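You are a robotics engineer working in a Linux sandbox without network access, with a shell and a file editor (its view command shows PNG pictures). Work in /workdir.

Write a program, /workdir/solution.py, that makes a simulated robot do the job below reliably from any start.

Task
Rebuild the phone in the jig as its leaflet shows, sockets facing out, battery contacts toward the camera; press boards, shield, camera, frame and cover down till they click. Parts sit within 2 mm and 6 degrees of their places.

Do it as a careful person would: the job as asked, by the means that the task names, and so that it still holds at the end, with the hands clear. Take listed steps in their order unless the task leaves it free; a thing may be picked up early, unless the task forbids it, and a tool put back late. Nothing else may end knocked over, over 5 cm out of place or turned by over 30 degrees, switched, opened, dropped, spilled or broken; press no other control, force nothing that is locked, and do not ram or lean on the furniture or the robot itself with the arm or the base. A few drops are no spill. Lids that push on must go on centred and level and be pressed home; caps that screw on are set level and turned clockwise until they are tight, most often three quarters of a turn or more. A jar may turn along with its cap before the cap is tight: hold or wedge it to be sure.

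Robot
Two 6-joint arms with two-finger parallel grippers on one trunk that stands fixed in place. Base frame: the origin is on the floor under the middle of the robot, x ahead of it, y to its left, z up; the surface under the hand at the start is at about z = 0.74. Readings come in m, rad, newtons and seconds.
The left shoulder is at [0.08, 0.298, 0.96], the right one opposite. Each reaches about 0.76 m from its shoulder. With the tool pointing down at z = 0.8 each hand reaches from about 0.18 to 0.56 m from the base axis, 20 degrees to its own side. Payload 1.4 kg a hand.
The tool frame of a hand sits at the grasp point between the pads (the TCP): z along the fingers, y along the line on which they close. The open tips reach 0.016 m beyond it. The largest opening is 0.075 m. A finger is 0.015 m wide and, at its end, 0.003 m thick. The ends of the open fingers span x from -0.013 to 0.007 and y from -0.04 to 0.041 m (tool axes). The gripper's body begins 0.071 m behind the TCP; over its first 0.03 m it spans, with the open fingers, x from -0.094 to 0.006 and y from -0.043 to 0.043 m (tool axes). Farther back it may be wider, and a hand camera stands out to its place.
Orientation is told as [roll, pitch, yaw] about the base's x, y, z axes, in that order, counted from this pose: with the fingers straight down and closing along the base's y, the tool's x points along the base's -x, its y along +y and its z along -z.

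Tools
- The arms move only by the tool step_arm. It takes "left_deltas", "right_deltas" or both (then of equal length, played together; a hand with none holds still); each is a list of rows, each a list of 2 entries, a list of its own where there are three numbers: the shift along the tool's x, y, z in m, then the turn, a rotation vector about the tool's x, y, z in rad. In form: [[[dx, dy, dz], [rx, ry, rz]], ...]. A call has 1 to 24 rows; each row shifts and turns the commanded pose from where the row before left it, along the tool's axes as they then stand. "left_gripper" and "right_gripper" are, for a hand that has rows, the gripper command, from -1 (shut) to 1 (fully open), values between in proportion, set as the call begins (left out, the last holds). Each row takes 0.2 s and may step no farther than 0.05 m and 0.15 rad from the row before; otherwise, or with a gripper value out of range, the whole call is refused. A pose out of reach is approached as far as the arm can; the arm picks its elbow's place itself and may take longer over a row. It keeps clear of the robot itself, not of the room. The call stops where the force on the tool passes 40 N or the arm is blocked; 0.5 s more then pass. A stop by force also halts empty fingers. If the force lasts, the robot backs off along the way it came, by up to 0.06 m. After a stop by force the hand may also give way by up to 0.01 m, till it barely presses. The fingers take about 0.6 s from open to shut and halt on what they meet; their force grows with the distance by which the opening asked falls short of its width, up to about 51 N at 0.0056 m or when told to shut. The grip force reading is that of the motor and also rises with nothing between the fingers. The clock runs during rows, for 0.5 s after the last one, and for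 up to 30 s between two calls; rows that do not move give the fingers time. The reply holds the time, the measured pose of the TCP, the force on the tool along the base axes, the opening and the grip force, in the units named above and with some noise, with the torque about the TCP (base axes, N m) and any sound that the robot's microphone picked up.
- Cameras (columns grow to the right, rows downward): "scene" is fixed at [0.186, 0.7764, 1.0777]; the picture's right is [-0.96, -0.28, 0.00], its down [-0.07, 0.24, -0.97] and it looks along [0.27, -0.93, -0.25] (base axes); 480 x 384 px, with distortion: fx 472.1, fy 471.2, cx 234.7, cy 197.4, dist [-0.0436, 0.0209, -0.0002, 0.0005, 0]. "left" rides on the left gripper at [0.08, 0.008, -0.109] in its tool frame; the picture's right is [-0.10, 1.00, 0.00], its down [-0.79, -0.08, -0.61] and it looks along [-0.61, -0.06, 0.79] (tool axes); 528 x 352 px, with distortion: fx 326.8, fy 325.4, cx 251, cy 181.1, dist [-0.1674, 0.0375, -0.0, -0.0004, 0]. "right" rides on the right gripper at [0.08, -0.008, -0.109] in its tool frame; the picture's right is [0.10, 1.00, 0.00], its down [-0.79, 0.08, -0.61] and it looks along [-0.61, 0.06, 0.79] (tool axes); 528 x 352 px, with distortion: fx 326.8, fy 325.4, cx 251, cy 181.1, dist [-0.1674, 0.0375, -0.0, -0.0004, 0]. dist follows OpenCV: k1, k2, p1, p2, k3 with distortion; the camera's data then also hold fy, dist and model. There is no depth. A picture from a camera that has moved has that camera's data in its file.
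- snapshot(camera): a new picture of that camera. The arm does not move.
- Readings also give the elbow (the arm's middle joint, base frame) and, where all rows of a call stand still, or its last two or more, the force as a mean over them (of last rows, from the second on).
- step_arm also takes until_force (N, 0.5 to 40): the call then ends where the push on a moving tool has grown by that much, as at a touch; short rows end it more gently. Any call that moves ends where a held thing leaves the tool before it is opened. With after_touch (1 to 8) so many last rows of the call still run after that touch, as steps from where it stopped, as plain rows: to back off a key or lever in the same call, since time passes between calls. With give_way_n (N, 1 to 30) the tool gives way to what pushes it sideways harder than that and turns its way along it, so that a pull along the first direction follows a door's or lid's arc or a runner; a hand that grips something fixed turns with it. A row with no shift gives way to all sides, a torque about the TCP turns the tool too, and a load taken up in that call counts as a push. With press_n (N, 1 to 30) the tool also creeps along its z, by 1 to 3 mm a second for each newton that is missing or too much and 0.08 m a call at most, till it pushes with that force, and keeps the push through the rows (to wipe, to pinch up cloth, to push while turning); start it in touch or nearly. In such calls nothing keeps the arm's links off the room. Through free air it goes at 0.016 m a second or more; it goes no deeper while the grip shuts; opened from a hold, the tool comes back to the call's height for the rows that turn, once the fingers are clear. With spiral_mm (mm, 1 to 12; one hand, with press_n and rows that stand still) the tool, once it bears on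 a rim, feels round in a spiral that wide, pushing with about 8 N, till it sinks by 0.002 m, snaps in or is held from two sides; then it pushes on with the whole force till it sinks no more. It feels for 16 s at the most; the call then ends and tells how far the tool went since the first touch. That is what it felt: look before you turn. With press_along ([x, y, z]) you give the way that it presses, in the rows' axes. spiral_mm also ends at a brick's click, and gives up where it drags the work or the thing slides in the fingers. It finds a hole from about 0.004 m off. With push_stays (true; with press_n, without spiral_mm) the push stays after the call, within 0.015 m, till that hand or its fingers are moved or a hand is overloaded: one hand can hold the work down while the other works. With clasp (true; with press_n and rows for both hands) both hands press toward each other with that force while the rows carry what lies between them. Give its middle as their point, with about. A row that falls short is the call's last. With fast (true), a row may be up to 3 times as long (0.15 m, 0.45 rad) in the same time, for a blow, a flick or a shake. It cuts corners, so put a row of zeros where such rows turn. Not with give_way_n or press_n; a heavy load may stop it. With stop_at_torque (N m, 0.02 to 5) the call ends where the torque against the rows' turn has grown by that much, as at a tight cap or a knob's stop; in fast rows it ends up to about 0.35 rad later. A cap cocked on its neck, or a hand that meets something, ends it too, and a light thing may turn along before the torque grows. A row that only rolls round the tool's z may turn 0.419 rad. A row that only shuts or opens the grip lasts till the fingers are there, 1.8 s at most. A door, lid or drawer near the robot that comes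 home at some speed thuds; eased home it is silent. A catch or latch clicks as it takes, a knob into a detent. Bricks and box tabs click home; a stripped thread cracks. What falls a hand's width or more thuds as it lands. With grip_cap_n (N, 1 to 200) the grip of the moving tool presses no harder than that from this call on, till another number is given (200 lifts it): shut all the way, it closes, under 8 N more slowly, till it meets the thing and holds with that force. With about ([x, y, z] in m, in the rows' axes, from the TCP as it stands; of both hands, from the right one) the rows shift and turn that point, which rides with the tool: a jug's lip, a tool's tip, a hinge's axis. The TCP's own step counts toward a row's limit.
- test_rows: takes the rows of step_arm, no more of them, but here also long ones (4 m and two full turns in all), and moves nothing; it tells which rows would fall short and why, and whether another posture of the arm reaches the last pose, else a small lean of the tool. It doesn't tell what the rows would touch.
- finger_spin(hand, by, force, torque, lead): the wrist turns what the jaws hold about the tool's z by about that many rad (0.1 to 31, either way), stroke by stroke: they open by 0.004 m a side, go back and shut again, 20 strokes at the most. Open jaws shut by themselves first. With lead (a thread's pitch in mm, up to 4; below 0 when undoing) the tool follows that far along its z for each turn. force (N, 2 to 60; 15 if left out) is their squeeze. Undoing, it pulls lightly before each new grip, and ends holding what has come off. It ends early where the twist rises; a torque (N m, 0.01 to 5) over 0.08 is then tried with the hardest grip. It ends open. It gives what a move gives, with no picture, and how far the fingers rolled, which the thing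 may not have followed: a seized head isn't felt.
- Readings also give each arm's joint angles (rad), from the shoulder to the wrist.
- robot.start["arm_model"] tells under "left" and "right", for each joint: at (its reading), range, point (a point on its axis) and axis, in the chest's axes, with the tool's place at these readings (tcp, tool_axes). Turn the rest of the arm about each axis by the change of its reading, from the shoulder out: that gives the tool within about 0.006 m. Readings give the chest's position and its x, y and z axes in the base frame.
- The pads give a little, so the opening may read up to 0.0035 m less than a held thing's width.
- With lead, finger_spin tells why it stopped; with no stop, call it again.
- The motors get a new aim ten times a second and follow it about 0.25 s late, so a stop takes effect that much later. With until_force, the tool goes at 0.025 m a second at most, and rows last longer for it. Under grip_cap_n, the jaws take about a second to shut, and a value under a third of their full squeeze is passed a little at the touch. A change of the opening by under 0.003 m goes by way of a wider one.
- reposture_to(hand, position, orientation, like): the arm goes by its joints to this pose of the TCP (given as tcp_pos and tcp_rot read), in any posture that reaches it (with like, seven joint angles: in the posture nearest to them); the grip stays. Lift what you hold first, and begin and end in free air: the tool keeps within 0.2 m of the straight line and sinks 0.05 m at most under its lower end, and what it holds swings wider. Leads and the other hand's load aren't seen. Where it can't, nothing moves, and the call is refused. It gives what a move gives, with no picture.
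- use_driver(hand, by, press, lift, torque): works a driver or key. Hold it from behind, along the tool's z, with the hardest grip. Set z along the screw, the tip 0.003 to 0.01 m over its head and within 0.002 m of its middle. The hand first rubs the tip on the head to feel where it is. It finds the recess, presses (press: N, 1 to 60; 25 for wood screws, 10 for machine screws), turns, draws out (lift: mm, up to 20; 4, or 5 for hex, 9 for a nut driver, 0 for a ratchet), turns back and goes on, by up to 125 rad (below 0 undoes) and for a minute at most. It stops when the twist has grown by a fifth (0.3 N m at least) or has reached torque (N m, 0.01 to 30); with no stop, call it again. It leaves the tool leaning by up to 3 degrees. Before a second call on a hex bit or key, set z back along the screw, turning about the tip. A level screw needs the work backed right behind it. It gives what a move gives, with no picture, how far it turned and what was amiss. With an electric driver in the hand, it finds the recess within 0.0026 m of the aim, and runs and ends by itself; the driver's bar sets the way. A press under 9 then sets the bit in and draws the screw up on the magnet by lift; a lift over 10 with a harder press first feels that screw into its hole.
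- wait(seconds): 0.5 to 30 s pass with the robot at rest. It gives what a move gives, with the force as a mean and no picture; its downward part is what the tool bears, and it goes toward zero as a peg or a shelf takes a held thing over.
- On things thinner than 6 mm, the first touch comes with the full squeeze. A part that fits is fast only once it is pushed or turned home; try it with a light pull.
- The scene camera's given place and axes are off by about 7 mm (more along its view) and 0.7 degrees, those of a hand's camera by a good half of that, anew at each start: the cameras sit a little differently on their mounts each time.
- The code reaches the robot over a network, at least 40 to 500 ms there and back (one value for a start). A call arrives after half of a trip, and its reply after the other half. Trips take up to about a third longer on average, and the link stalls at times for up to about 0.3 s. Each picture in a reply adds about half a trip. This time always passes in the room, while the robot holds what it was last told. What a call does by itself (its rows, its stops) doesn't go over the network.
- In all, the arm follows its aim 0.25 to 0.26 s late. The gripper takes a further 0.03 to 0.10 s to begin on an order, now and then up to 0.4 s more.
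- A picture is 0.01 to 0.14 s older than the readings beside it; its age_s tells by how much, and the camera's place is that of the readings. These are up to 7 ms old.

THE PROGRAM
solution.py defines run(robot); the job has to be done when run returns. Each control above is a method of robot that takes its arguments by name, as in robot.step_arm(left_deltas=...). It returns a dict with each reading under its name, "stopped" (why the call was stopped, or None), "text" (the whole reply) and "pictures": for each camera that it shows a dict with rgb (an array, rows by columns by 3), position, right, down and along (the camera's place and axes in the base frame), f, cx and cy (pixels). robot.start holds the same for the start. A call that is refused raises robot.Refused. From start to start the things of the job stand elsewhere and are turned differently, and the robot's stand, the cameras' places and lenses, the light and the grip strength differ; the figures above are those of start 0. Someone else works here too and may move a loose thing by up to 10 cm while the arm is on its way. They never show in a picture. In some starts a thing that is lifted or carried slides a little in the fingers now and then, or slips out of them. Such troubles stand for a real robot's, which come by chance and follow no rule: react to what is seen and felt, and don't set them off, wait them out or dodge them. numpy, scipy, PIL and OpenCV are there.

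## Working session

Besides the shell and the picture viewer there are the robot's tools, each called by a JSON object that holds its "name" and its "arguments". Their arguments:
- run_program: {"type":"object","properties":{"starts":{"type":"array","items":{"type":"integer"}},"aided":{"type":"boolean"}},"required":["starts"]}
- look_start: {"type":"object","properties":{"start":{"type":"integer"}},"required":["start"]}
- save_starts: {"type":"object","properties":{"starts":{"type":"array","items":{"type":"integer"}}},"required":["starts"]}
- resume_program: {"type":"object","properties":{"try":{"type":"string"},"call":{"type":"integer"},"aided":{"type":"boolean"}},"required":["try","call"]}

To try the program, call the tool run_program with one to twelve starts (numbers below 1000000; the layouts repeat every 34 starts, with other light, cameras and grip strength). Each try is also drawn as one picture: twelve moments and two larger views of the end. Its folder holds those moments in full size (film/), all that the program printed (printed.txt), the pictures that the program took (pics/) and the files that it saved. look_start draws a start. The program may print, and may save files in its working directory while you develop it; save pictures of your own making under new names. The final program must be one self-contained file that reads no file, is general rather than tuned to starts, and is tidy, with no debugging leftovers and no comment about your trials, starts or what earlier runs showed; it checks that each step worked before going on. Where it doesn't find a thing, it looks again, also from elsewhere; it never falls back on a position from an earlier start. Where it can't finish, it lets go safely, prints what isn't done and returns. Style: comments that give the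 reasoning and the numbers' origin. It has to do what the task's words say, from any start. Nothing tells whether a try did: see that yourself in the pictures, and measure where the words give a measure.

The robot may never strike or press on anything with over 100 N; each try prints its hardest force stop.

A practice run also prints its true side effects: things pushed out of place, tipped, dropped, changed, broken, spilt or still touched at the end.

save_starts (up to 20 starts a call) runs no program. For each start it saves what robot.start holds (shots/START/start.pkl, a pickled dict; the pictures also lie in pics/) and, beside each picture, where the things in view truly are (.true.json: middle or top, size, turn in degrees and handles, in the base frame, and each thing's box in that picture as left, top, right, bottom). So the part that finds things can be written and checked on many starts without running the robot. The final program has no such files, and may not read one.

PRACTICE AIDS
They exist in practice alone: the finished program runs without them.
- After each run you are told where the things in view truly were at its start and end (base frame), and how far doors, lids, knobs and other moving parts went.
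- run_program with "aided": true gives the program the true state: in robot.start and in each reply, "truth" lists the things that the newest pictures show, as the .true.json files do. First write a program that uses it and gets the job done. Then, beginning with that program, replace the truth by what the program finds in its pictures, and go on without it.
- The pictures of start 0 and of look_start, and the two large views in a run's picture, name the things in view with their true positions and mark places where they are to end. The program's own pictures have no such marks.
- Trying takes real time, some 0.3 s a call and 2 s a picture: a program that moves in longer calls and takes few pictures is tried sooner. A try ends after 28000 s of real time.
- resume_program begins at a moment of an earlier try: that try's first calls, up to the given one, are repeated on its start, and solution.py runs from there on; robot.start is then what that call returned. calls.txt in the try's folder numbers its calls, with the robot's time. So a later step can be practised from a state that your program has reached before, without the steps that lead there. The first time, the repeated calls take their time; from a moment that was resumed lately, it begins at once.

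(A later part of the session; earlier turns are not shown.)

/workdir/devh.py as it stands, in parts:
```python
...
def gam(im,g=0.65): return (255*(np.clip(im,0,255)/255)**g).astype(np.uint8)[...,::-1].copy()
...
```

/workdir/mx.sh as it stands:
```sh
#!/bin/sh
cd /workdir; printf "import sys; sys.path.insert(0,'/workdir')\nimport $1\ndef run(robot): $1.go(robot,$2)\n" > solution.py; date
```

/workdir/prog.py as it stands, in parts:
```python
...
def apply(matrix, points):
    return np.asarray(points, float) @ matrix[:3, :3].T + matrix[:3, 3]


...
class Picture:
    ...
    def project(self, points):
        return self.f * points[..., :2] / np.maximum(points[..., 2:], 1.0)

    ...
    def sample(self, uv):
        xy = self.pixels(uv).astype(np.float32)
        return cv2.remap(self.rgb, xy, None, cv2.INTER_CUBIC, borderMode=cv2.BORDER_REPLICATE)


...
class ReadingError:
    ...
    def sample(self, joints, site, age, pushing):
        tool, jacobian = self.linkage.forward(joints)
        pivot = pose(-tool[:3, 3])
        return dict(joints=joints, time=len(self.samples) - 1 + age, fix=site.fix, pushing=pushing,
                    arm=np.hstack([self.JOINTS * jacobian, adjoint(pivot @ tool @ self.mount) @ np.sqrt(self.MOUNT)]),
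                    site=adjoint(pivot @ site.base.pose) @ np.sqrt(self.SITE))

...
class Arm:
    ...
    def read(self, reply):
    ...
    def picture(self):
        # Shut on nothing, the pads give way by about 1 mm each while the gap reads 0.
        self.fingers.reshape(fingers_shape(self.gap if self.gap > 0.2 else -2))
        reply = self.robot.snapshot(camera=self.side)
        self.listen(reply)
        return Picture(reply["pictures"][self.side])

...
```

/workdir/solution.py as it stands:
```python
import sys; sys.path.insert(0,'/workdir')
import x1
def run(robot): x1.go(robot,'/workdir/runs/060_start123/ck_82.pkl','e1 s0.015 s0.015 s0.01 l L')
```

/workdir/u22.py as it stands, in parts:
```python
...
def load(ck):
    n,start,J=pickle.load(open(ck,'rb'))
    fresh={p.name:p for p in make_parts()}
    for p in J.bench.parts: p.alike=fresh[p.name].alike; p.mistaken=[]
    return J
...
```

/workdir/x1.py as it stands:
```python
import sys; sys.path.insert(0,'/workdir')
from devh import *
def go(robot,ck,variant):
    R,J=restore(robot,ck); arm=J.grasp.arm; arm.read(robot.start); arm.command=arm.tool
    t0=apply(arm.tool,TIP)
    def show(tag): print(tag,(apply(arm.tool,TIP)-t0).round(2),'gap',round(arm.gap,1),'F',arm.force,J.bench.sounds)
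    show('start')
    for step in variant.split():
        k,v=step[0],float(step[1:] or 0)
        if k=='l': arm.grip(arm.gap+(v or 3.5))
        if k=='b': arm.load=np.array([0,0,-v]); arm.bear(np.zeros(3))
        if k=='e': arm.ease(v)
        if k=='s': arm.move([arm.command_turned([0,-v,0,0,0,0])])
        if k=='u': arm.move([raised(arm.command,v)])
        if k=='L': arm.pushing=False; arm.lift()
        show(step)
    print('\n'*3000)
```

{"name": "resume_program", "arguments": {"try": "060_start123", "call": 108, "aided": true}}

```text
start 123: the program ran to its end; ended at 144 s after 7 calls; force stops 0; side effects: none; picture: runs/063_start123/film.png
truly, at the start (base frame, m): blue earphone socket middle [0.498, 0.278, 0.756], turned -77.0 degrees; round gold buzzer motor middle [0.519, 0.185, 0.756], turned -77.0 degrees; black ringer speaker middle [0.47, 0.192, 0.756], turned -77.0 degrees; slim black battery middle [0.451, -0.143, 0.757], turned 22.0 degrees; teal logic board middle [0.553, 0.28, 0.756], turned -77.0 degrees; silver shield cover middle [0.586, 0.206, 0.753], turned -77.0 degrees; square camera module middle [0.509, 0.232, 0.758], turned -77.0 degrees; green port board middle [0.457, 0.255, 0.756], turned -77.0 degrees; white middle frame middle [0.53, -0.062, 0.755], turned -68.0 degrees; red back cover middle [0.562, -0.148, 0.755], turned -68.0 degrees; white parts board middle [0.524, 0.227, 0.747], turned -77.0 degrees; cracked display middle [0.553, 0.453, 0.756], turned -90.0 degrees; black spares board middle [0.553, 0.453, 0.747], turned -90.0 degrees; stripped grey chassis middle [0.623, 0.048, 0.767], turned -90.0 degrees; grey parts board middle [0.522, -0.115, 0.749], turned -68.0 degrees; red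 scrap tray middle [0.678, 0.438, 0.75], turned -90.0 degrees
truly, at the end (base frame, m): blue earphone socket middle [0.498, 0.278, 0.756], turned -77.0 degrees; round gold buzzer motor middle [0.519, 0.185, 0.756], turned -77.0 degrees; black ringer speaker middle [0.47, 0.192, 0.756], turned -77.0 degrees; slim black battery middle [0.451, -0.143, 0.757], turned 22.0 degrees; teal logic board middle [0.632, 0.048, 0.77], turned -90.0 degrees; silver shield cover middle [0.646, 0.059, 0.771], turned -89.0 degrees; square camera module middle [0.509, 0.232, 0.758], turned -77.0 degrees; green port board middle [0.457, 0.255, 0.756], turned -77.0 degrees; white middle frame middle [0.53, -0.062, 0.755], turned -68.0 degrees; red back cover middle [0.562, -0.148, 0.755], turned -68.0 degrees; stripped grey chassis middle [0.623, 0.048, 0.767], turned -90.0 degrees; white parts board middle [0.524, 0.227, 0.747], turned -77.0 degrees; grey parts board middle [0.522, -0.115, 0.749], turned -68.0 degrees; phone rebuild leaflet middle [0.878, 0.05, 0.873], turned -82.0 degrees; red scrap tray middle [0.678, 0.438, 0.75], turned -90.0 degrees; cracked display middle [0.553, 0.453, 0.756], turned -90.0 degrees
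```

```bash
cd /workdir; grep -v '^$' runs/063*/printed.txt
```

```text
start [0. 0. 0.] gap 19.6 F [ 2.4 -1.4  0.8] ['snap']
e1 [ 0.11 -0.64 -0.7 ] gap 20.3 F [-3.1  1.8  1.8] ['snap']
s0.015 [ 0.02 -0.5  -0.09] gap 20.3 F [-3.7  1.9  1. ] ['snap']
s0.015 [ 0.24 -0.88  1.52] gap 20.3 F [ 7.  -3.4 -1.7] ['snap']
s0.01 [ 0.24 -0.57  1.82] gap 20.3 F [ 4.5 -2.3 -0.7] ['snap']
l [-0.36  0.64  1.28] gap 24.1 F [ 2.5 -2.4 -1.5] ['snap']
L [ 1.08 -0.63 32.85] gap 24.1 F [-1.7  1.6 -2.1] ['snap']
```

```bash
cd /workdir; ./mx.sh x1 "'/workdir/runs/060_start123/ck_82.pkl','e1 l L'"
```

```text
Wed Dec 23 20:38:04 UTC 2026
```

{"name": "resume_program", "arguments": {"try": "060_start123", "call": 108}}

```text
start 123: the program ran to its end; ended at 142 s after 6 calls; force stops 0; side effects: none; picture: runs/064_start123/film.png
truly, at the start (base frame, m): blue earphone socket middle [0.498, 0.278, 0.756], turned -77.0 degrees; round gold buzzer motor middle [0.519, 0.185, 0.756], turned -77.0 degrees; black ringer speaker middle [0.47, 0.192, 0.756], turned -77.0 degrees; slim black battery middle [0.451, -0.143, 0.757], turned 22.0 degrees; teal logic board middle [0.553, 0.28, 0.756], turned -77.0 degrees; silver shield cover middle [0.586, 0.206, 0.753], turned -77.0 degrees; square camera module middle [0.509, 0.232, 0.758], turned -77.0 degrees; green port board middle [0.457, 0.255, 0.756], turned -77.0 degrees; white middle frame middle [0.53, -0.062, 0.755], turned -68.0 degrees; red back cover middle [0.562, -0.148, 0.755], turned -68.0 degrees; white parts board middle [0.524, 0.227, 0.747], turned -77.0 degrees; cracked display middle [0.553, 0.453, 0.756], turned -90.0 degrees; black spares board middle [0.553, 0.453, 0.747], turned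 -90.0 degrees; stripped grey chassis middle [0.623, 0.048, 0.767], turned -90.0 degrees; grey parts board middle [0.522, -0.115, 0.749], turned -68.0 degrees; red scrap tray middle [0.678, 0.438, 0.75], turned -90.0 degrees
truly, at the end (base frame, m): blue earphone socket middle [0.498, 0.278, 0.756], turned -77.0 degrees; round gold buzzer motor middle [0.519, 0.185, 0.756], turned -77.0 degrees; black ringer speaker middle [0.47, 0.192, 0.756], turned -77.0 degrees; slim black battery middle [0.451, -0.143, 0.757], turned 22.0 degrees; teal logic board middle [0.632, 0.048, 0.77], turned -90.0 degrees; silver shield cover middle [0.646, 0.06, 0.771], turned -90.0 degrees; square camera module middle [0.509, 0.232, 0.758], turned -77.0 degrees; green port board middle [0.457, 0.255, 0.756], turned -77.0 degrees; white middle frame middle [0.53, -0.062, 0.755], turned -68.0 degrees; red back cover middle [0.562, -0.148, 0.755], turned -68.0 degrees; stripped grey chassis middle [0.623, 0.048, 0.767], turned -90.0 degrees; white parts board middle [0.524, 0.227, 0.747], turned -77.0 degrees; grey parts board middle [0.522, -0.115, 0.749], turned -68.0 degrees; phone rebuild leaflet middle [0.878, 0.05, 0.873], turned -82.0 degrees; red scrap tray middle [0.678, 0.438, 0.75], turned -90.0 degrees; cracked display middle [0.553, 0.453, 0.756], turned -90.0 degrees
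```

```bash
cd /workdir; grep -v '^$' runs/064*/printed.txt; grep -A3 'rubbed\[110' runs/043_start38/printed.txt; ./mx.sh x1 "'/workdir/runs/043_start38/ck_65.pkl','b1.5 l L'"
```

```text
start [0. 0. 0.] gap 19.6 F [ 2.4 -1.4  0.8] ['snap']
e1 [ 0.16 -0.42 -0.6 ] gap 20.3 F [-2.3  1.1  1.9] ['snap']
   [84] t=137.5  ['heard: pop, pop']
l [-0.9   1.76 -0.93] gap 24.1 F [-5.3  2.4  2.2] ['snap', 'pop', 'pop']
L [ 0.15  0.63 26.18] gap 24.1 F [ 0.8 -0.3 -2.5] ['snap', 'pop', 'pop']
rubbed[110]  edge [ 0.2 -0.   1.2 -2.   0.5  0.2] F [ 1.3 -0.3  1.6] tips [ 0.  -1.8  1.4] 19.5
   [111] t=148.1  ['heard: snap']
.push[111] [0 0] 1.5 edge [-0.2  0.3 -0.2 -1.7  0.7  0.4] F [ 1.2 -0.3  3.2] tips [ 0.  -1.8  1.4] 19.5
   [112] t=149.3  ['heard: pop, pop']
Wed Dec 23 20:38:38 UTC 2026
```

{"name": "resume_program", "arguments": {"try": "043_start38", "call": 111}}

```text
start 38: the program ran to its end; ended at 154 s after 6 calls; force stops 0; side effects: none; picture: runs/065_start38/film.png
truly, at the start (base frame, m): blue earphone socket middle [0.488, 0.155, 0.756], turned -78.0 degrees; round gold buzzer motor middle [0.508, 0.061, 0.756], turned -78.0 degrees; black ringer speaker middle [0.459, 0.069, 0.756], turned -78.0 degrees; slim black battery middle [0.397, -0.278, 0.757], turned 38.0 degrees; teal logic board middle [0.543, 0.156, 0.756], turned -78.0 degrees; silver shield cover middle [0.575, 0.081, 0.753], turned -78.0 degrees; square camera module middle [0.498, 0.108, 0.758], turned -78.0 degrees; green port board middle [0.446, 0.132, 0.756], turned -78.0 degrees; white middle frame middle [0.449, -0.178, 0.755], turned -52.0 degrees; red back cover middle [0.504, -0.252, 0.755], turned -52.0 degrees; white parts board middle [0.513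, 0.103, 0.747], turned -78.0 degrees; grey parts board middle [0.456, -0.231, 0.749], turned -52.0 degrees; cracked display middle [0.503, 0.353, 0.756], turned -90.0 degrees; black spares board middle [0.503, 0.353, 0.747], turned -90.0 degrees; stripped grey chassis middle [0.573, -0.052, 0.767], turned -90.0 degrees; red scrap tray middle [0.628, 0.338, 0.75], turned -90.0 degrees
truly, at the end (base frame, m): blue earphone socket middle [0.488, 0.155, 0.756], turned -78.0 degrees; round gold buzzer motor middle [0.508, 0.061, 0.756], turned -78.0 degrees; black ringer speaker middle [0.459, 0.069, 0.756], turned -78.0 degrees; slim black battery middle [0.397, -0.278, 0.757], turned 38.0 degrees; teal logic board middle [0.582, -0.051, 0.772], turned -90.0 degrees; silver shield cover middle [0.596, -0.04, 0.772], turned -89.0 degrees; square camera module middle [0.498, 0.108, 0.758], turned -78.0 degrees; green port board middle [0.446, 0.132, 0.756], turned -78.0 degrees; white middle frame middle [0.449, -0.178, 0.755], turned -52.0 degrees; red back cover middle [0.504, -0.252, 0.755], turned -52.0 degrees; stripped grey chassis middle [0.573, -0.052, 0.767], turned -90.0 degrees; white parts board middle [0.513, 0.103, 0.747], turned -78.0 degrees; grey parts board middle [0.456, -0.231, 0.749], turned -52.0 degrees; phone rebuild leaflet middle [0.828, -0.121, 0.873], turned -80.0 degrees; cracked display middle [0.503, 0.353, 0.756], turned -90.0 degrees; black spares board middle [0.503, 0.353, 0.747], turned -90.0 degrees
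```

```bash
cd /workdir; grep -v '^$' runs/065*/printed.txt; ./mx.sh x1 "'/workdir/runs/039_start3/ck_62.pkl','b1.5 l L'"
```

```text
start [0. 0. 0.] gap 19.5 F [2.  0.1 2.6] ['snap']
b1.5 [ 0.31 -0.05  0.52] gap 19.5 F [-1.7 -1.8  1.6] ['snap']
   [67] t=150.8  ['heard: pop']
l [0.89 0.55 1.72] gap 22.8 F [-1.1 -1.2  0.1] ['snap', 'pop']
L [ 0.79  0.43 28.33] gap 22.4 F [-0.8 -0.8 -0.8] ['snap', 'pop']
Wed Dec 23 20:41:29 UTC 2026
```

{"name": "resume_program", "arguments": {"try": "039_start3", "call": 89}}

```text
start 3: the program ran to its end; ended at 114 s after 6 calls; force stops 0; side effects: none; picture: runs/066_start3/film.png
truly, at the start (base frame, m): blue earphone socket middle [0.535, 0.149, 0.756], turned -102.0 degrees; round gold buzzer motor middle [0.515, 0.055, 0.756], turned -102.0 degrees; black ringer speaker middle [0.474, 0.082, 0.756], turned -102.0 degrees; slim black battery middle [0.433, -0.29, 0.757], turned 31.0 degrees; teal logic board middle [0.585, 0.128, 0.756], turned -102.0 degrees; silver shield cover middle [0.585, 0.047, 0.753], turned -102.0 degrees; square camera module middle [0.525, 0.102, 0.758], turned -102.0 degrees; green port board middle [0.487, 0.145, 0.756], turned -102.0 degrees; white middle frame middle [0.498, -0.198, 0.755], turned -59.0 degrees; red back cover middle [0.543, -0.278, 0.755], turned -59.0 degrees; cracked display middle [0.503, 0.353, 0.756], turned -90.0 degrees; black spares board middle [0.503, 0.353, 0.747], turned -90.0 degrees; white parts board middle [0.537, 0.092, 0.747], turned -102.0 degrees; stripped grey chassis middle [0.573, -0.052, 0.767], turned -90.0 degrees; grey parts board middle [0.498, -0.252, 0.749], turned -59.0 degrees; red scrap tray middle [0.628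, 0.338, 0.75], turned -90.0 degrees
truly, at the end (base frame, m): blue earphone socket middle [0.535, 0.149, 0.756], turned -102.0 degrees; round gold buzzer motor middle [0.515, 0.055, 0.756], turned -102.0 degrees; black ringer speaker middle [0.474, 0.082, 0.756], turned -102.0 degrees; slim black battery middle [0.433, -0.29, 0.757], turned 31.0 degrees; teal logic board middle [0.582, -0.052, 0.77], turned -90.0 degrees; silver shield cover middle [0.597, -0.041, 0.771], turned -88.0 degrees; square camera module middle [0.525, 0.102, 0.758], turned -102.0 degrees; green port board middle [0.487, 0.145, 0.756], turned -102.0 degrees; white middle frame middle [0.498, -0.198, 0.755], turned -59.0 degrees; red back cover middle [0.543, -0.278, 0.755], turned -59.0 degrees; stripped grey chassis middle [0.573, -0.052, 0.767], turned -90.0 degrees; white parts board middle [0.537, 0.092, 0.747], turned -102.0 degrees; grey parts board middle [0.498, -0.252, 0.749], turned -59.0 degrees; phone rebuild leaflet middle [0.844, -0.122, 0.873], turned -87.0 degrees; red scrap tray middle [0.628, 0.338, 0.75], turned -90.0 degrees; cracked display middle [0.503, 0.353, 0.756], turned -90.0 degrees
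```

```bash
cd /workdir; grep -v '^$' runs/066*/printed.txt
```

```text
start [0. 0. 0.] gap 19.3 F [ 1.1 -1.2  2.1] ['snap']
b1.5 [ 0.33 -0.12  0.4 ] gap 19.3 F [-4.4  3.5  1.1] ['snap']
l [0.56 0.18 1.23] gap 22.3 F [ 0.1 -0.1  0. ] ['snap']
L [ 3.38 -3.66 31.22] gap 22.3 F [-0.9  0.5 -2.3] ['snap']
```

```bash
cd /workdir; python3 - <<'EOF'
s=open('x1.py').read()
s=s.replace("        if k=='L':","        if k=='p':\n            P=arm.picture(); n=globals().get('n',0)+1; globals()['n']=n\n            c=P.project(apply(arm.fingers.pose,TIP)); X,Y=np.meshgrid(np.arange(55,-55,-1/7),np.arange(35,-35,-1/7)); cv2.imwrite(f'p{n}.png',gam(P.sample(np.stack([X,Y],-1)+c)))\n        if k=='L':")
open('x1.py','w').write(s)
EOF
./mx.sh x1 "'/workdir/runs/043_start38/ck_65.pkl','p b1.5 p l p s0.02 p'"
```

```text
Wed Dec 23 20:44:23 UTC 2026
```

{"name": "resume_program", "arguments": {"try": "043_start38", "call": 111}}

```text
start 38: the program ran to its end; ended at 153 s after 7 calls; force stops 0; side effects: ph chassis is still touched; picture: runs/067_start38/film.png
truly, at the start (base frame, m): blue earphone socket middle [0.488, 0.155, 0.756], turned -78.0 degrees; round gold buzzer motor middle [0.508, 0.061, 0.756], turned -78.0 degrees; black ringer speaker middle [0.459, 0.069, 0.756], turned -78.0 degrees; slim black battery middle [0.397, -0.278, 0.757], turned 38.0 degrees; teal logic board middle [0.543, 0.156, 0.756], turned -78.0 degrees; silver shield cover middle [0.575, 0.081, 0.753], turned -78.0 degrees; square camera module middle [0.498, 0.108, 0.758], turned -78.0 degrees; green port board middle [0.446, 0.132, 0.756], turned -78.0 degrees; white middle frame middle [0.449, -0.178, 0.755], turned -52.0 degrees; red back cover middle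 [0.504, -0.252, 0.755], turned -52.0 degrees; white parts board middle [0.513, 0.103, 0.747], turned -78.0 degrees; grey parts board middle [0.456, -0.231, 0.749], turned -52.0 degrees; cracked display middle [0.503, 0.353, 0.756], turned -90.0 degrees; black spares board middle [0.503, 0.353, 0.747], turned -90.0 degrees; stripped grey chassis middle [0.573, -0.052, 0.767], turned -90.0 degrees; red scrap tray middle [0.628, 0.338, 0.75], turned -90.0 degrees
truly, at the end (base frame, m): black ringer speaker middle [0.459, 0.069, 0.756], turned -78.0 degrees; slim black battery middle [0.397, -0.278, 0.757], turned 38.0 degrees; teal logic board middle [0.582, -0.052, 0.77], turned -90.0 degrees; silver shield cover middle [0.596, -0.041, 0.771], turned -89.0 degrees; green port board middle [0.446, 0.132, 0.756], turned -78.0 degrees; white middle frame middle [0.449, -0.178, 0.755], turned -52.0 degrees; red back cover middle [0.504, -0.252, 0.755], turned -52.0 degrees; stripped grey chassis middle [0.573, -0.052, 0.767], turned -90.0 degrees; white parts board middle [0.513, 0.103, 0.747], turned -78.0 degrees; grey parts board middle [0.456, -0.231, 0.749], turned -52.0 degrees; phone rebuild leaflet middle [0.828, -0.121, 0.873], turned -80.0 degrees; cracked display middle [0.503, 0.353, 0.756], turned -90.0 degrees; black spares board middle [0.503, 0.353, 0.747], turned -90.0 degrees; red scrap tray middle [0.628, 0.338, 0.75], turned -90.0 degrees; white key mat middle [0.534, 0.488, 0.778], turned -90.0 degrees; orange front cover middle [0.558, 0.488, 0.776], turned -90.0 degrees
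```

```bash
cd /workdir; grep -v '^$' runs/067*/printed.txt; python3 -c "
import cv2,numpy as np
I=[cv2.imread(f'runs/067_start38/p{i}.png') for i in (1,2,3,4)]
cv2.imwrite('v/m.png',np.vstack([np.hstack(I[:2]),np.hstack(I[2:])]))"
```

```text
start [0. 0. 0.] gap 19.5 F [2.  0.1 2.6] ['snap']
p [0. 0. 0.] gap 19.5 F [2.  0.1 2.6] ['snap']
b1.5 [ 0.37 -0.4   0.52] gap 19.5 F [-2.8 -2.   1.9] ['snap']
p [ 0.37 -0.4   0.52] gap 19.5 F [-2.8 -2.   1.9] ['snap']
l [ 0.33 -0.19  0.62] gap 22.8 F [-1.6 -0.8  0.4] ['snap']
p [ 0.33 -0.19  0.62] gap 22.8 F [-1.6 -0.8  0.4] ['snap']
s0.02 [ 0.65 -0.26  1.53] gap 22.8 F [ 1.6  1.5 -0.5] ['snap']
p [ 0.65 -0.26  1.53] gap 22.8 F [ 1.6  1.5 -0.5] ['snap']
```

View /workdir/v/m.png

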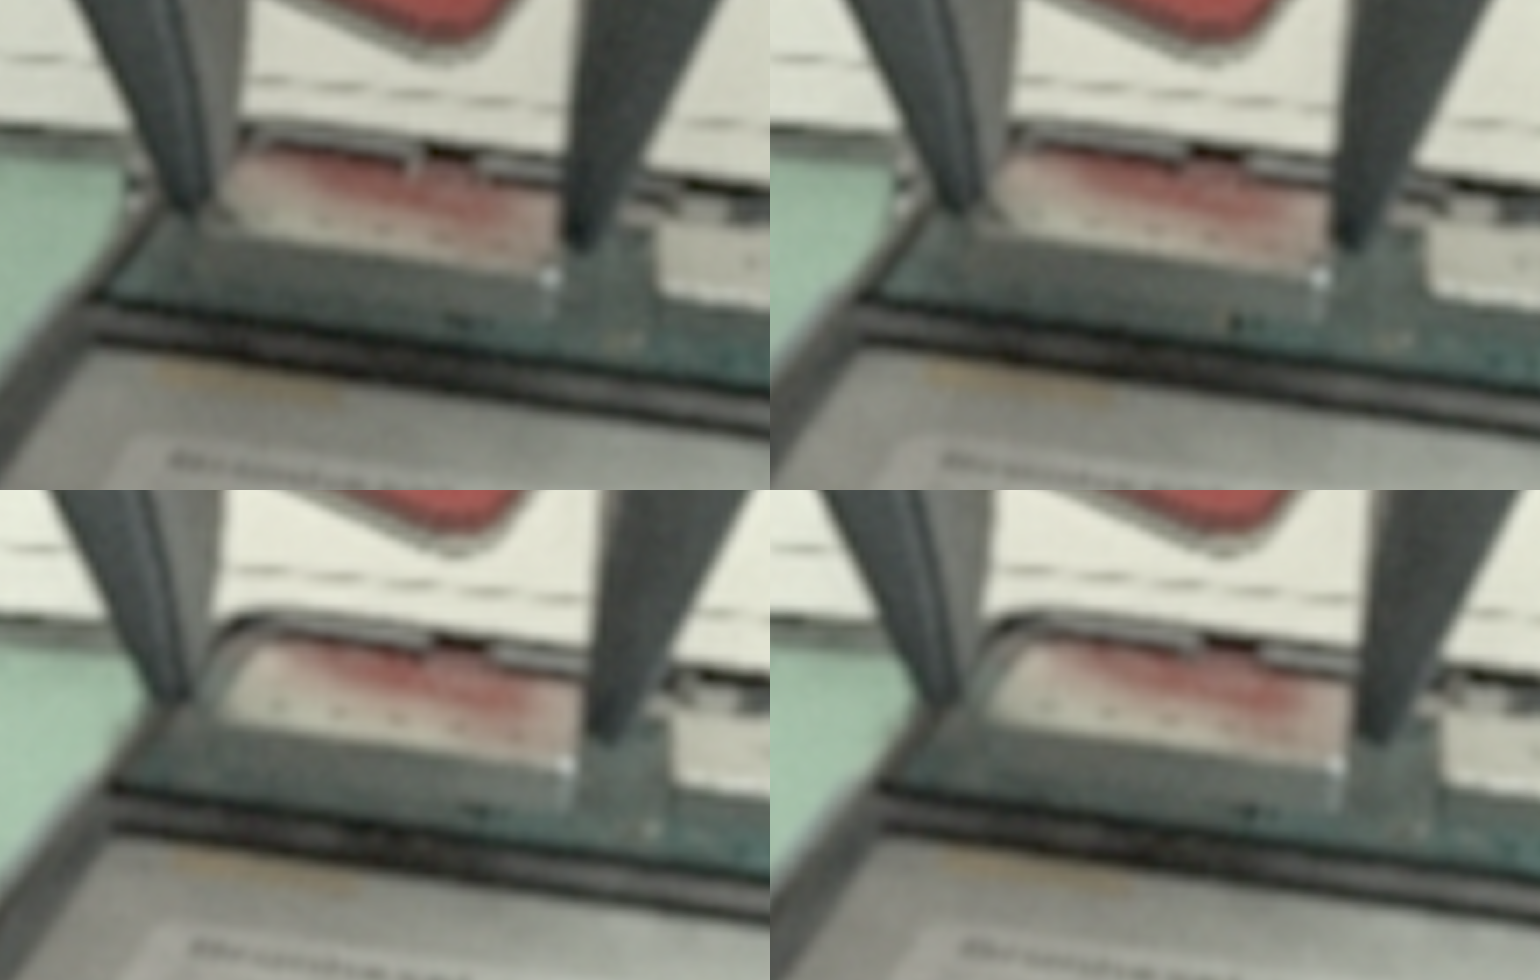

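```bash
cd /workdir; for d in runs/03[0-9]* runs/04* runs/05* runs/060*; do awk -v d=$(basename $d) '/^=====/{p=$2} /heard:.*pop/{print d,p,$0} /^The .* clicked|clicked in/{}' $d/printed.txt; done | cut -c1-120; echo; grep -c 'heard: snap' runs/03[4-9]*/printed.txt runs/04[0-3]*/printed.txt | tr '\n' ' '
```

```text
030_start34 buzzer    [270] t=271.0  ['heard: pop']
039_start3 shield    [90] t=108.7  ['heard: pop']
039_start3 frame    [545] t=592.6  ['heard: pop']
043_start38 shield    [112] t=149.3  ['heard: pop, pop']
044_start38     [74] t=157.1  ['heard: pop, pop']
045_start38     [68] t=152.2  ['heard: pop, pop']
047_start38     [67] t=151.0  ['heard: pop']
049_start38     [66] t=149.1  ['heard: pop']
049_start38     [70] t=153.7  ['heard: pop']
051_start38     [67] t=150.6  ['heard: pop']
052_start38 earphone    [361] t=407.2  ['heard: pop']
057_start79 shield    [113] t=142.4  ['heard: pop']
057_start82 buzzer    [279] t=310.9  ['heard: pop']
057_start82 buzzer    [359] t=400.1  ['heard: pop']
057_start82 earphone    [559] t=621.5  ['heard: pop']
057_start82 port    [734] t=808.0  ['heard: pop']
057_start82 speaker    [1033] t=1107.6  ['heard: pop']
060_start100 shield    [118] t=159.5  ['heard: pop']
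060_start101 shield    [101] t=171.3  ['heard: pop']
060_start102 frame    [472] t=516.9  ['heard: pop']
060_start102 frame    [486] t=533.4  ['heard: pop']
060_start105 frame    [635] t=668.2  ['heard: pop']
060_start108 shield    [84] t=107.6  ['heard: pop']
060_start110 frame    [539] t=554.6  ['heard: pop']
060_start123 shield    [109] t=136.3  ['heard: pop, pop']

runs/034_start35/printed.txt:6 runs/035_start34/printed.txt:0 runs/036_start34/printed.txt:0 runs/037_start34/printed.txt:0 runs/038_start47/printed.txt:5 runs/039_start3/printed.txt:8 runs/040_start36/printed.txt:0 runs/041_start40/printed.txt:0 runs/042_start3/printed.txt:1 runs/043_start38/printed.txt:8 runs/043_start55/printed.txt:3 
```

```bash
cd /workdir; for s in 100 101 102 103 104 105 106 108 109 110 123; do awk -v d=$s '/^=====/{p=$2} /relax\[/{ if (p=="logic"||p=="camera"||p=="port"||p=="frame"||p=="cover"||p=="battery") print d,p,$0}' runs/060_start$s/printed.txt; done | cut -c1-120
```

```text
100 logic   relax[38] F1.2 (0.1 -0.3 0.1|0.7)
102 logic   relax[34] F1.2 (0.7 0.0 0.3|0.7)
102 port   relax[383] F2.0 (0.1 0.2 0.2|0.3)
102 frame   relax[594] F3.8 (1.0 0.1 1.1|0.7)
104 logic   relax[47] F1.9 (1.2 -0.3 1.3|1.8) (1.0 -0.3 0.8|0.8)
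104 frame   relax[526] F5.1 (0.6 0.1 0.3|-0.2)
104 cover   relax[642] F1.5 (0.5 0.3 0.2|0.2)
105 logic   relax[52] F4.0 (0.8 0.1 1.6|1.8) (1.3 0.0 2.1|-1.1)
105 camera   relax[411] F2.2 (0.5 -0.1 2.4|-1.0)
105 cover   relax[832] F3.9 (0.6 0.5 0.8|0.1)
108 logic   relax[32] F1.1 (0.9 -0.5 0.4|0.7)
109 camera   relax[241] F3.9 (1.7 -0.5 4.3|-1.4)
109 port   relax[592] F5.1 (0.7 0.1 1.3|2.3) (0.8 -0.0 2.3|0.1)
109 frame   relax[868] F9.8 (3.4 1.9 7.2|-1.2)
110 logic   relax[37] F3.4 (11.3 -12.8 8.2|-0.4)
110 logic   relax[60] F1.7 (0.3 -0.0 1.0|0.5)
110 camera   relax[253] F3.2 (1.0 0.4 2.2|-0.8)
110 port   relax[390] F1.5 (0.4 0.0 0.5|0.0)
123 logic   relax[43] F2.0 (0.0 -0.2 1.0|0.6)
```

```bash
cd /workdir; for s in 110 105 102; do echo "#### $s"; awk '/===== frame/{f=1} /===== battery/{f=0} f' runs/060_start$s/printed.txt | grep -v '^$\|^ look\|^  creep\|^  weigh\|^ gain\|^\.ck' | grep -B7 -A9 'heard: pop' | cut -c1-290 | head -30; done
```

```text
#### 110
  steer[510] (-0.5 3.7 5.2|1.2 -2.1 0.7) (-0.3 3.8 4.9|-0.9 0.7 0.7) (-0.3 3.4 4.3|1.1 -1.9 1.7) (-0.0 3.4 3.3|-2.1 1.3 0.7) (-0.5 3.9 3.1|0.1 0.6 1.4) (-0.1 3.2 1.7|1.4 -1.0 0.9) (0.4 2.8 -0.0|0.7 -1.3 1.0) (0.1 2.7 -0.9|2.4 -4.1 0.8) (-0.3 3.3 -0.6|3.6 -4.7 0.8) (-0.3 3.3 -0.6|3.3 -4.7 0
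.look[517]  edge [ 0.2 -0.2 -1.  -5.9 -0.6 -0.2] F [ 3.7  2.  -0.2] tips [ -0.1 -29.4  -0.2] 58.0
  steer[517] (-0.2 3.3 -0.5|0.9 -1.8 0.9) (-0.6 3.1 -1.0|-0.3 0.3 2.0) (-0.5 3.4 -1.0|-2.3 4.9 1.3) (-0.5 3.2 -1.5|-2.3 2.5 0.4) (-0.6 2.6 -1.6|-2.9 5.1 0.9) (-0.6 2.2 -1.9|-2.0 3.5 -0.0) (-0.2 -1.2 -3.2|-2.3 3.6 -0.2)
.look[526]  edge [ 0.2 -0.3 -0.9 -4.5 -0.6 -0.1] F [1.3 1.  0.9] tips [ -0.1 -29.5  -0.3] 58.2
  steer[526] (0.5 -0.7 -1.2|1.0 0.2 -0.6) (0.2 -0.7 -1.2|0.6 2.4 -1.0) (-0.3 -0.5 -1.7|-2.1 4.3 0.6) (-0.3 -0.7 -1.8|-1.2 3.5 0.6) (-0.2 -0.9 -2.0|1.1 0.8 0.5) (-0.2 -0.7 -2.0|-1.2 2.9 0.4) (0.0 -1.0 -3.4|-2.5 4.0 1.1) (-0.2 -1.2 -3.5|-1.1 1.2 0.9)
.look[534]  edge [ 0.1 -0.5 -0.7 -3.  -0.4 -0.1] F [1.1 0.3 1.6] tips [ -0.1 -29.5  -0.2] 58.2
  steer[534] (0.2 -0.3 -0.9|-1.1 1.2 0.9) (0.5 -0.3 -1.4|-0.1 -1.0 0.4) (0.2 -0.6 -1.4|1.5 -0.5 1.3) (0.0 -0.2 -1.2|-1.2 3.0 2.1) (0.1 -0.4 -2.3|-1.4 3.1 1.2) (0.3 -1.2 -3.7|3.4 -2.9 0.6) (0.1 -0.6 -3.3|-0.5 1.0 1.9) (-0.3 -0.9 -3.8|-0.4 1.1 1.6)
   [539] t=554.6  ['heard: pop']
   [541] t=556.2  ['heard: snap']
  steer[541] (0.1 -0.5 -0.7|-0.4 1.1 1.6) (-0.2 -0.6 -1.0|0.9 -0.3 1.5) (-1.2 -0.9 -0.8|-2.8 4.2 1.3) (-1.3 -1.1 -1.2|0.4 -0.6 1.2) (-1.2 -1.1 -1.4|-0.5 0.9 2.1) (-1.1 -1.0 -3.0|-0.3 3.0 2.1) (-0.2 -1.7 -3.9|2.2 -3.3 1.8) (-0.3 -1.1 -4.7|2.6 -2.5 0.9)
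hooked[541]  edge [-0.3 -1.1 -4.7 -3.3 -0.2  0.1] F [-2.7 -2.4  0.9] tips [ -0.1 -29.5  -0.2] 58.2
  lift[546] F0.9 (-1.0 -0.1 -0.3|-1.0) (-0.7 -0.3 2.8|-1.1) (-0.2 0.2 8.1|-1.7) (0.2 0.4 28.3|-0.8)
INSPECT[550] frame [ 0.   0.  -0.1 -0.4 -0.1  0.1] sd [0.2 0.2 0.1 0.1 0.2 0.2] True 1
   TRUTH[550] frame xy [-0.1  0.1] yaw 0.0 tilt 0 [0.766, 0.774] chassis [0.523, -0.052, 0.767] -90.0
   TRUTH[550] buzzer xy [-0.1 -0.7] yaw 0.0 tilt 0 [0.767, 0.772] chassis [0.523, -0.052, 0.767] -90.0
The frame has clicked in 0.0 mm and 0.3 degrees off its place.
INSPECT[554] camera [ 0.1  0.3 -0.2  0.9 -0.2  0.2] sd [0.4 0.5 0.4 2.3 2.8 3. ] True 1
#### 105
  lift[616] F1.3 (0.3 -0.1 0.4|-1.8) (2.4 1.1 4.2|-2.4) (5.8 1.8 11.4|-2.4) (2.6 1.7 28.5|-3.1)
picked[616] tip [0.  0.7 1. ] rot [-0.3 -0.4  0.3] 58.1
.look[618]  edge [ 1.9  3.9 49.6 -5.6  0.4  0.3] F [-11.7  -7.6  -1.7] tips [ -0.1 -27.2   1. ] 58.1
.look[622]  edge [-0.8  3.8 10.5 -6.1 -0.2 -0.1] F [-0.2 -0.4  1.7] tips [ -0.  -27.3   1.1] 58.1
.look[627]  edge [-0.4  2.9  4.  -6.4 -0.3 -0.1] F [1.8 1.3 0.6] tips [ -0.  -27.3   1.1] 58.1
hover[627]  edge [-0.4  2.9  4.  -6.4 -0.3 -0.1] F [1.8 1.3 0.6] tips [ -0.  -27.3   1.1] 58.1
UNWIND[629] [-9.  -4.7  0.2] tau [-0.04  1.53  2.65  2.4  -0.04 -0.22] -> [3.6 2.6 0.1] moved [-18.7 -10.3   0.3]
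   [635] t=668.2  ['heard: pop']
.look[643]  edge [ 0.1  4.2  1.9 -0.7  1.   0.7] F [2.6 1.4 3.9] tips [ -0.  -27.5   0.4] 58.1
  steer[643] (-0.4 2.9 4.0|-1.2 1.8 0.6) (0.6 2.3 1.6|4.4 -9.2 0.2) (9.9 -17.3 -4.7|-2.5 3.7 0.1) (11.2 -20.0 -10.5|3.3 -6.3 1.1) (6.6 -13.7 -8.7|3.8 -5.8 3.4) (4.8 -10.4 -10.5|3.8 -6.6 4.5) (-1.1 3.7 -8.5|1.8 -5.3 5.3) (-1.1 3.7 -8.5|0.4 -4.0 5.9) (-0.4 4.4 -7.8|0.1 -2.6 3.7) (-0.7 4.2 -8
.look[650]  edge [ 1.3  3.6  1.7 -0.9  1.4 -0.5] F [2.1 0.  1.5] tips [ -0.  -27.4   0.4] 58.1
  steer[650] (0.1 4.2 1.9|-1.3 2.6 3.9) (0.7 4.3 1.7|1.9 -2.2 2.9) (0.4 3.6 1.7|-0.1 0.6 3.3) (1.3 3.3 1.5|0.1 0.5 3.7) (1.6 3.0 1.6|0.1 -2.1 1.5) (0.8 2.4 1.2|-0.8 2.3 2.8) (1.1 2.2 1.4|0.1 2.1 1.5)
.look[657]  edge [-0.3 -1.4  1.  -0.8  1.4  0.2] F [ 1.  -0.9  0.6] tips [ -0.  -27.4   0.4] 58.1
  steer[657] (1.3 3.6 1.7|0.1 2.1 1.5) (0.4 2.6 0.8|2.8 -3.3 1.0) (-0.8 -1.0 -1.1|-2.4 6.5 1.1) (-0.8 -1.1 -1.4|-1.0 5.3 0.3) (-0.4 -1.4 -1.3|0.9 1.7 0.6) (-0.8 -1.4 -1.0|0.3 1.9 0.1) (-0.8 -1.5 -1.2|0.9 1.0 0.6)
   [663] t=691.2  ['heard: snap']
  steer[663] (-0.4 -1.5 2.5|1.6 -2.1 -0.7) (-0.1 -1.5 2.6|1.3 -0.4 -0.0) (0.1 -1.3 3.8|4.7 -6.9 0.2) (-0.1 -1.3 4.2|2.6 -3.6 0.3) (-0.1 -1.3 4.2|2.6 -2.5 0.1) (0.5 -1.2 -0.5|2.5 -1.9 -0.0)
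  steer[663] (0.5 -1.2 -0.5|2.5 -1.9 -0.0)
#### 102
.look[455]  edge [-1.4 -1.  47.7 -6.3  0.3  0.1] F [0.  0.1 0.8] tips [ -0.1 -26.8  -0.4] 58.1
.look[458]  edge [ 0.5  5.1 11.9 -5.6 -0.4 -0.1] F [1.5 0.8 0.9] tips [ -0.1 -26.8  -0.4] 58.1
.look[461]  edge [ 0.8  4.2  6.9 -6.  -0.2 -0.1] F [2.9 2.9 1.7] tips [ -0.2 -26.7  -0.4] 58.1
hover[461]  edge [ 0.8  4.2  6.9 -6.  -0.2 -0.1] F [2.9 2.9 1.7] tips [ -0.2 -26.7  -0.4] 58.1
.look[465]  edge [-0.1  3.7  1.2 -6.3 -0.2 -0. ] F [-6.  -5.1 -0.4] tips [ -0.2 -26.7  -0.5] 58.1
  steer[465] (0.8 4.2 6.9|-2.9 2.9 1.7) (1.7 3.6 4.3|1.0 -2.0 1.4) (1.8 2.9 1.0|4.8 -5.5 2.2) (-0.1 3.5 0.9|5.1 -6.0 -0.4)
UNWIND[471] [7.8 7.  0.9] tau [ 0.27 -2.23 -3.09 -2.59  0.02  0.28] -> [-4.9 -6.5 -0.1] moved [18.1 16.8  3.3]
   [472] t=516.9  ['heard: pop']
.look[473]  edge [-14.4  16.7  10.3   2.    2.6  -0.8] F [ 7.5  5.7 -0.3] tips [ -0.2 -26.8  -0.5] 58.1
  steer[473] (-0.1 3.7 1.2|5.1 -6.0 -0.4) (-0.0 3.2 1.2|1.6 -2.0 1.0) (0.4 1.0 -0.3|-1.2 1.2 0.4) (1.1 1.4 -1.5|-2.6 3.1 0.9) (1.0 0.9 -2.6|1.8 -1.7 0.8) (0.8 0.8 -2.9|-7.0 7.8 0.9) (-14.8 20.1 6.3|6.5 -4.9 -0.1) (-13.7 17.0 4.2|-5.7 7.5 -0.3)
the frame does not go on
RECOVER[473] 58.1
   TRUTH[473] frame xy [-14.1  17.1] yaw -1.0 tilt 3 [0.771, 0.786] chassis [0.523, 0.048, 0.767] -90.0
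  lift[477] F-0.3 (-1.1 -0.5 4.7|-1.6) (-9.0 -5.5 6.7|-2.1) (-6.7 -3.5 14.5|-0.8) (-6.3 -2.9 35.7|-2.2)
.look[479]  edge [ 7.1 -7.3 31.8 -6.4 -1.2  0.2] F [-1.1  0.1 -1.3] tips [ -0.2 -26.8  -0.4] 58.1
   [480] t=524.9  ["right hand out of reach, approached as far as the arm can: row 3 (row 3: the arm can't take that pose from thi"]
.look[483]  edge [ 0.6  2.7 12.1 -5.4  0.2  0.4] F [-2.5 -0.8  1.7] tips [ -0.2 -26.8  -0.4] 58.1
hover[483]  edge [ 0.6  2.7 12.1 -5.4  0.2  0.4] F [-2.5 -0.8  1.7] tips [ -0.2 -26.8  -0.4] 58.1
SETDOWN[483]
   [484] t=528.9  ["right hand out of reach, approached as far as the arm can: row 2 (row 2: the arm can't take that pose from thi"]
   [486] t=533.4  ['heard: pop']
  lift[511] F-1.4 (5.5 4.5 11.3|-2.0) (10.4 5.8 30.0|-0.5)
pick[511] frame right 0 35
   [516] t=571.3 stopped in row 11 (right hand): the arm was blocked (hand on something outside); the commanded pose is now the measured one ['stops so far: 1']
stopped in row 11 (right hand): the arm was blocked (hand on something outside); the commanded pose is now the measured one
RECOVER[516] 67.3
   TRUTH[516] frame xy [149.9  26.1] yaw -32.0 tilt 0 [0.751, 0.759] chassis [0.523, 0.048, 0.767] -90.0
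   [517] t=572.1  ['stops so far: 1']
   [518] t=572.9  ['stops so far: 1']
   [519] t=574.0  ['stops so far: 1']
```

```bash
cd /workdir; ls runs/060_start102/ck*; grep -h 'out of reach' runs/*/printed.txt | cut -c1-200 | head; python3 - <<'EOF'
from devh import *
import glob
f=sorted(glob.glob('runs/060_start102/ck_*.pkl'),key=lambda f:int(f.split('_')[-1][:-4]))
for g in f:
    n=int(g.split('_')[-1][:-4])
    if n>=511:
        n,start,J=pickle.load(open(g,'rb')); a=J.bench.arms[1]
        print(g); print(a.linkage.range)
        for s in a.error.samples[-26:]: print(s['joints'])
        break
EOF
```

```text
runs/060_start102/ck_111.pkl
runs/060_start102/ck_168.pkl
runs/060_start102/ck_191.pkl
runs/060_start102/ck_22.pkl
runs/060_start102/ck_224.pkl
runs/060_start102/ck_253.pkl
runs/060_start102/ck_268.pkl
runs/060_start102/ck_343.pkl
runs/060_start102/ck_366.pkl
runs/060_start102/ck_391.pkl
runs/060_start102/ck_407.pkl
runs/060_start102/ck_42.pkl
runs/060_start102/ck_432.pkl
runs/060_start102/ck_451.pkl
runs/060_start102/ck_477.pkl
runs/060_start102/ck_538.pkl
runs/060_start102/ck_6.pkl
runs/060_start102/ck_610.pkl
runs/060_start102/ck_67.pkl
runs/060_start102/ck_95.pkl
goq left [0.36 0.08 0.85] err [2.6 8.  2.2] [-1.18 -1.54 39.53] None [5.8, -2.3, 0.1] 125.0 ['left hand out of reach, approached as far as the arm can: row 8 (row 8: the arm would meet the other arm; 
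goq right [ 0.3676 -0.011   0.8959] err [-11.7  -7.6   0.9] [-0.69  1.44 -0.07] None [1.3, 1.3, 0.2] 126.1 ['right hand out of reach, approached as far as the arm can: row 1 (row 1: the arm would meet
goq left [0.36 0.08 0.85] err [-17.4   4.6  -3.6] [ 0.8   1.2  25.09] None [-1.3, -1.3, -0.2] 134.0 ['left hand out of reach, approached as far as the arm can: row 14 (row 14: joint 6 at its end (1 is
goq left [0.36 0.08 0.85] err [ 2.9 11.1  1.6] [-0.49 -1.46 37.41] None [2.2, 1.5, 0.4] 89.2 ['left hand out of reach, approached as far as the arm can: row 8 (row 8: the arm would meet the other arm;
goq right [ 0.3677 -0.008   0.8945] err [-14.8 -11.   -1.7] [-0.67  2.01 -0.19] None [0.4, 0.7, 1.3] 90.0 ['right hand out of reach, approached as far as the arm can: row 1 (row 1: the arm would meet 
goq left [0.36 0.08 0.85] err [-16.    6.   -3.2] [ 0.88  1.06 25.09] None [0.2, -1.9, -1.1] 96.3 ['left hand out of reach, approached as far as the arm can: row 14 (row 14: joint 6 at its end (1 is a
   [49] stopped=None ["left hand out of reach, approached as far as the arm can: row 1 (row 1: the arm can't take that pose from this posture; short by 0.0 m and 0.052 rad)"]
   [148] stopped=None ["left hand out of reach, approached as far as the arm can: row 1 (row 1: the arm can't take that pose from this posture; short by 0.0 m and 0.07 rad)"]
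   [586] stopped=None ['left hand out of reach, approached as far as the arm can: row 2 (row 2: the arm is stretched; short by 0.009 m and 0.0 rad)']
   [588] stopped=None ['left hand out of reach, approached as far as the arm can: row 8 (row 8: the arm is stretched; short by 0.004 m and 0.0 rad)']
runs/060_start102/ck_538.pkl
[[-2.58  3.02]
 [-1.54  2.06]
 [ 0.3   3.05]
 [-1.54  1.54]
 [ 0.03  3.11]
 [-2.06  2.06]]
[0.32 0.7  0.95 1.4  1.59 0.32]
[0.52 0.84 1.25 0.74 2.01 0.97]
[0.52 0.92 1.32 0.58 2.03 0.97]
[0.51 0.93 1.32 0.57 2.02 0.98]
[0.51 0.93 1.32 0.57 2.02 0.98]
[0.74 0.91 0.82 1.15 1.81 0.72]
[0.71 1.12 0.66 1.   1.84 0.69]
[0.71 1.15 0.74 0.89 1.85 0.69]
[0.71 1.16 0.74 0.88 1.85 0.69]
[0.71 1.17 0.73 0.88 1.84 0.69]
[0.72 1.17 0.75 0.79 1.84 0.71]
[0.7  1.27 0.4  1.2  1.79 0.69]
[0.69 1.37 0.3  1.18 1.78 0.69]
[0.69 1.37 0.3  1.2  1.78 0.69]
[0.52 1.12 0.88 0.99 2.03 1.03]
[0.52 1.09 0.97 0.92 2.04 1.04]
[0.71 1.15 0.7  0.95 1.86 0.73]
[0.57 0.84 1.32 0.66 2.21 1.03]
[0.55 0.9  1.38 0.51 2.1  1.01]
[0.55 0.91 1.38 0.51 2.1  1.02]
[0.55 0.91 1.38 0.5  2.1  1.01]
```

```bash
cd /workdir; grep -v '^$\|^ look\|^  creep\|^  weigh\|^ gain\|^  lift' runs/060_start111/printed.txt | cut -c1-200 | head -40; ls runs/060_start111/ck*
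```

```text
 sight[3] left jig True (array([505., -88., 764.]), -90.7)
 sight[3] left white board True (array([545.,  80., 740.]), -105.8)
 sight[3] left grey board False 
 sight[6] right grey board True (array([ 516., -277.,  740.]), -89.2)
===== logic board
.ck 6 t=22.1 real=65
pick[6] logic board left 0 50
picked[32] tip [-0.   0.1  1. ] rot [-0.4  0.1  0.1] 14.8
.ck 32 t=55.9 real=104
.look[34]  edge [-3.4  2.1 50.2 -0.7  0.4 -0.1] F [0.6 0.2 1. ] tips [13.  14.8  1.1] 14.8
.look[39]  edge [-4.2 -6.5  4.9  0.3 -0.7 -0.4] F [-6.2  8.   0.6] tips [12.9 14.8  1.1] 14.8
hover[39]  edge [-4.2 -6.5  4.9  0.3 -0.7 -0.4] F [-6.2  8.   0.6] tips [12.9 14.8  1.1] 14.8
SETDOWN[39]
pick[56] logic board left 0 35
picked[70] tip [-0.1 -1.1  1.1] rot [-1.2  0.2 -0.1] 14.8
SETDOWN[70]
pick[96] logic board left 0 35
picked[112] tip [-0.  -0.   1.3] rot [ 0.  -0.5 -0.5] 14.8
SETDOWN[112]
pick[129] logic board left 0 35
picked[148] tip [-0.1  0.7  1. ] rot [-0.2 -0.  -0.7] 14.8
SETDOWN[148]
pick[169] logic board left 0 35
picked[184] tip [-0.1  0.2  1.2] rot [-0.6 -0.  -0.3] 14.8
SETDOWN[184]
pick[208] logic board left 0 35
picked[224] tip [-0.1  0.7  0.8] rot [-0.4  0.3 -0.3] 14.8
SETDOWN[224]
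pick[238] logic board left 0 35
picked[254] tip [-0.1 -0.3  0.9] rot [-0.4 -0.  -0. ] 14.8
SETDOWN[254]
pick[280] logic board left 0 35
picked[298] tip [-0.1  0.7  0.9] rot [-0.2  0.1 -0.2] 14.8
SETDOWN[298]
pick[312] logic board left 0 35
picked[326] tip [-0.1 -0.9  0.9] rot [-0.8  0.1  0.1] 14.8
SETDOWN[326]
pick[342] logic board left 0 35
picked[372] tip [-0.1 -0.6  1. ] rot [-0.5 -0.1  0.1] 14.8
SETDOWN[372]
runs/060_start111/ck_32.pkl
runs/060_start111/ck_6.pkl
```

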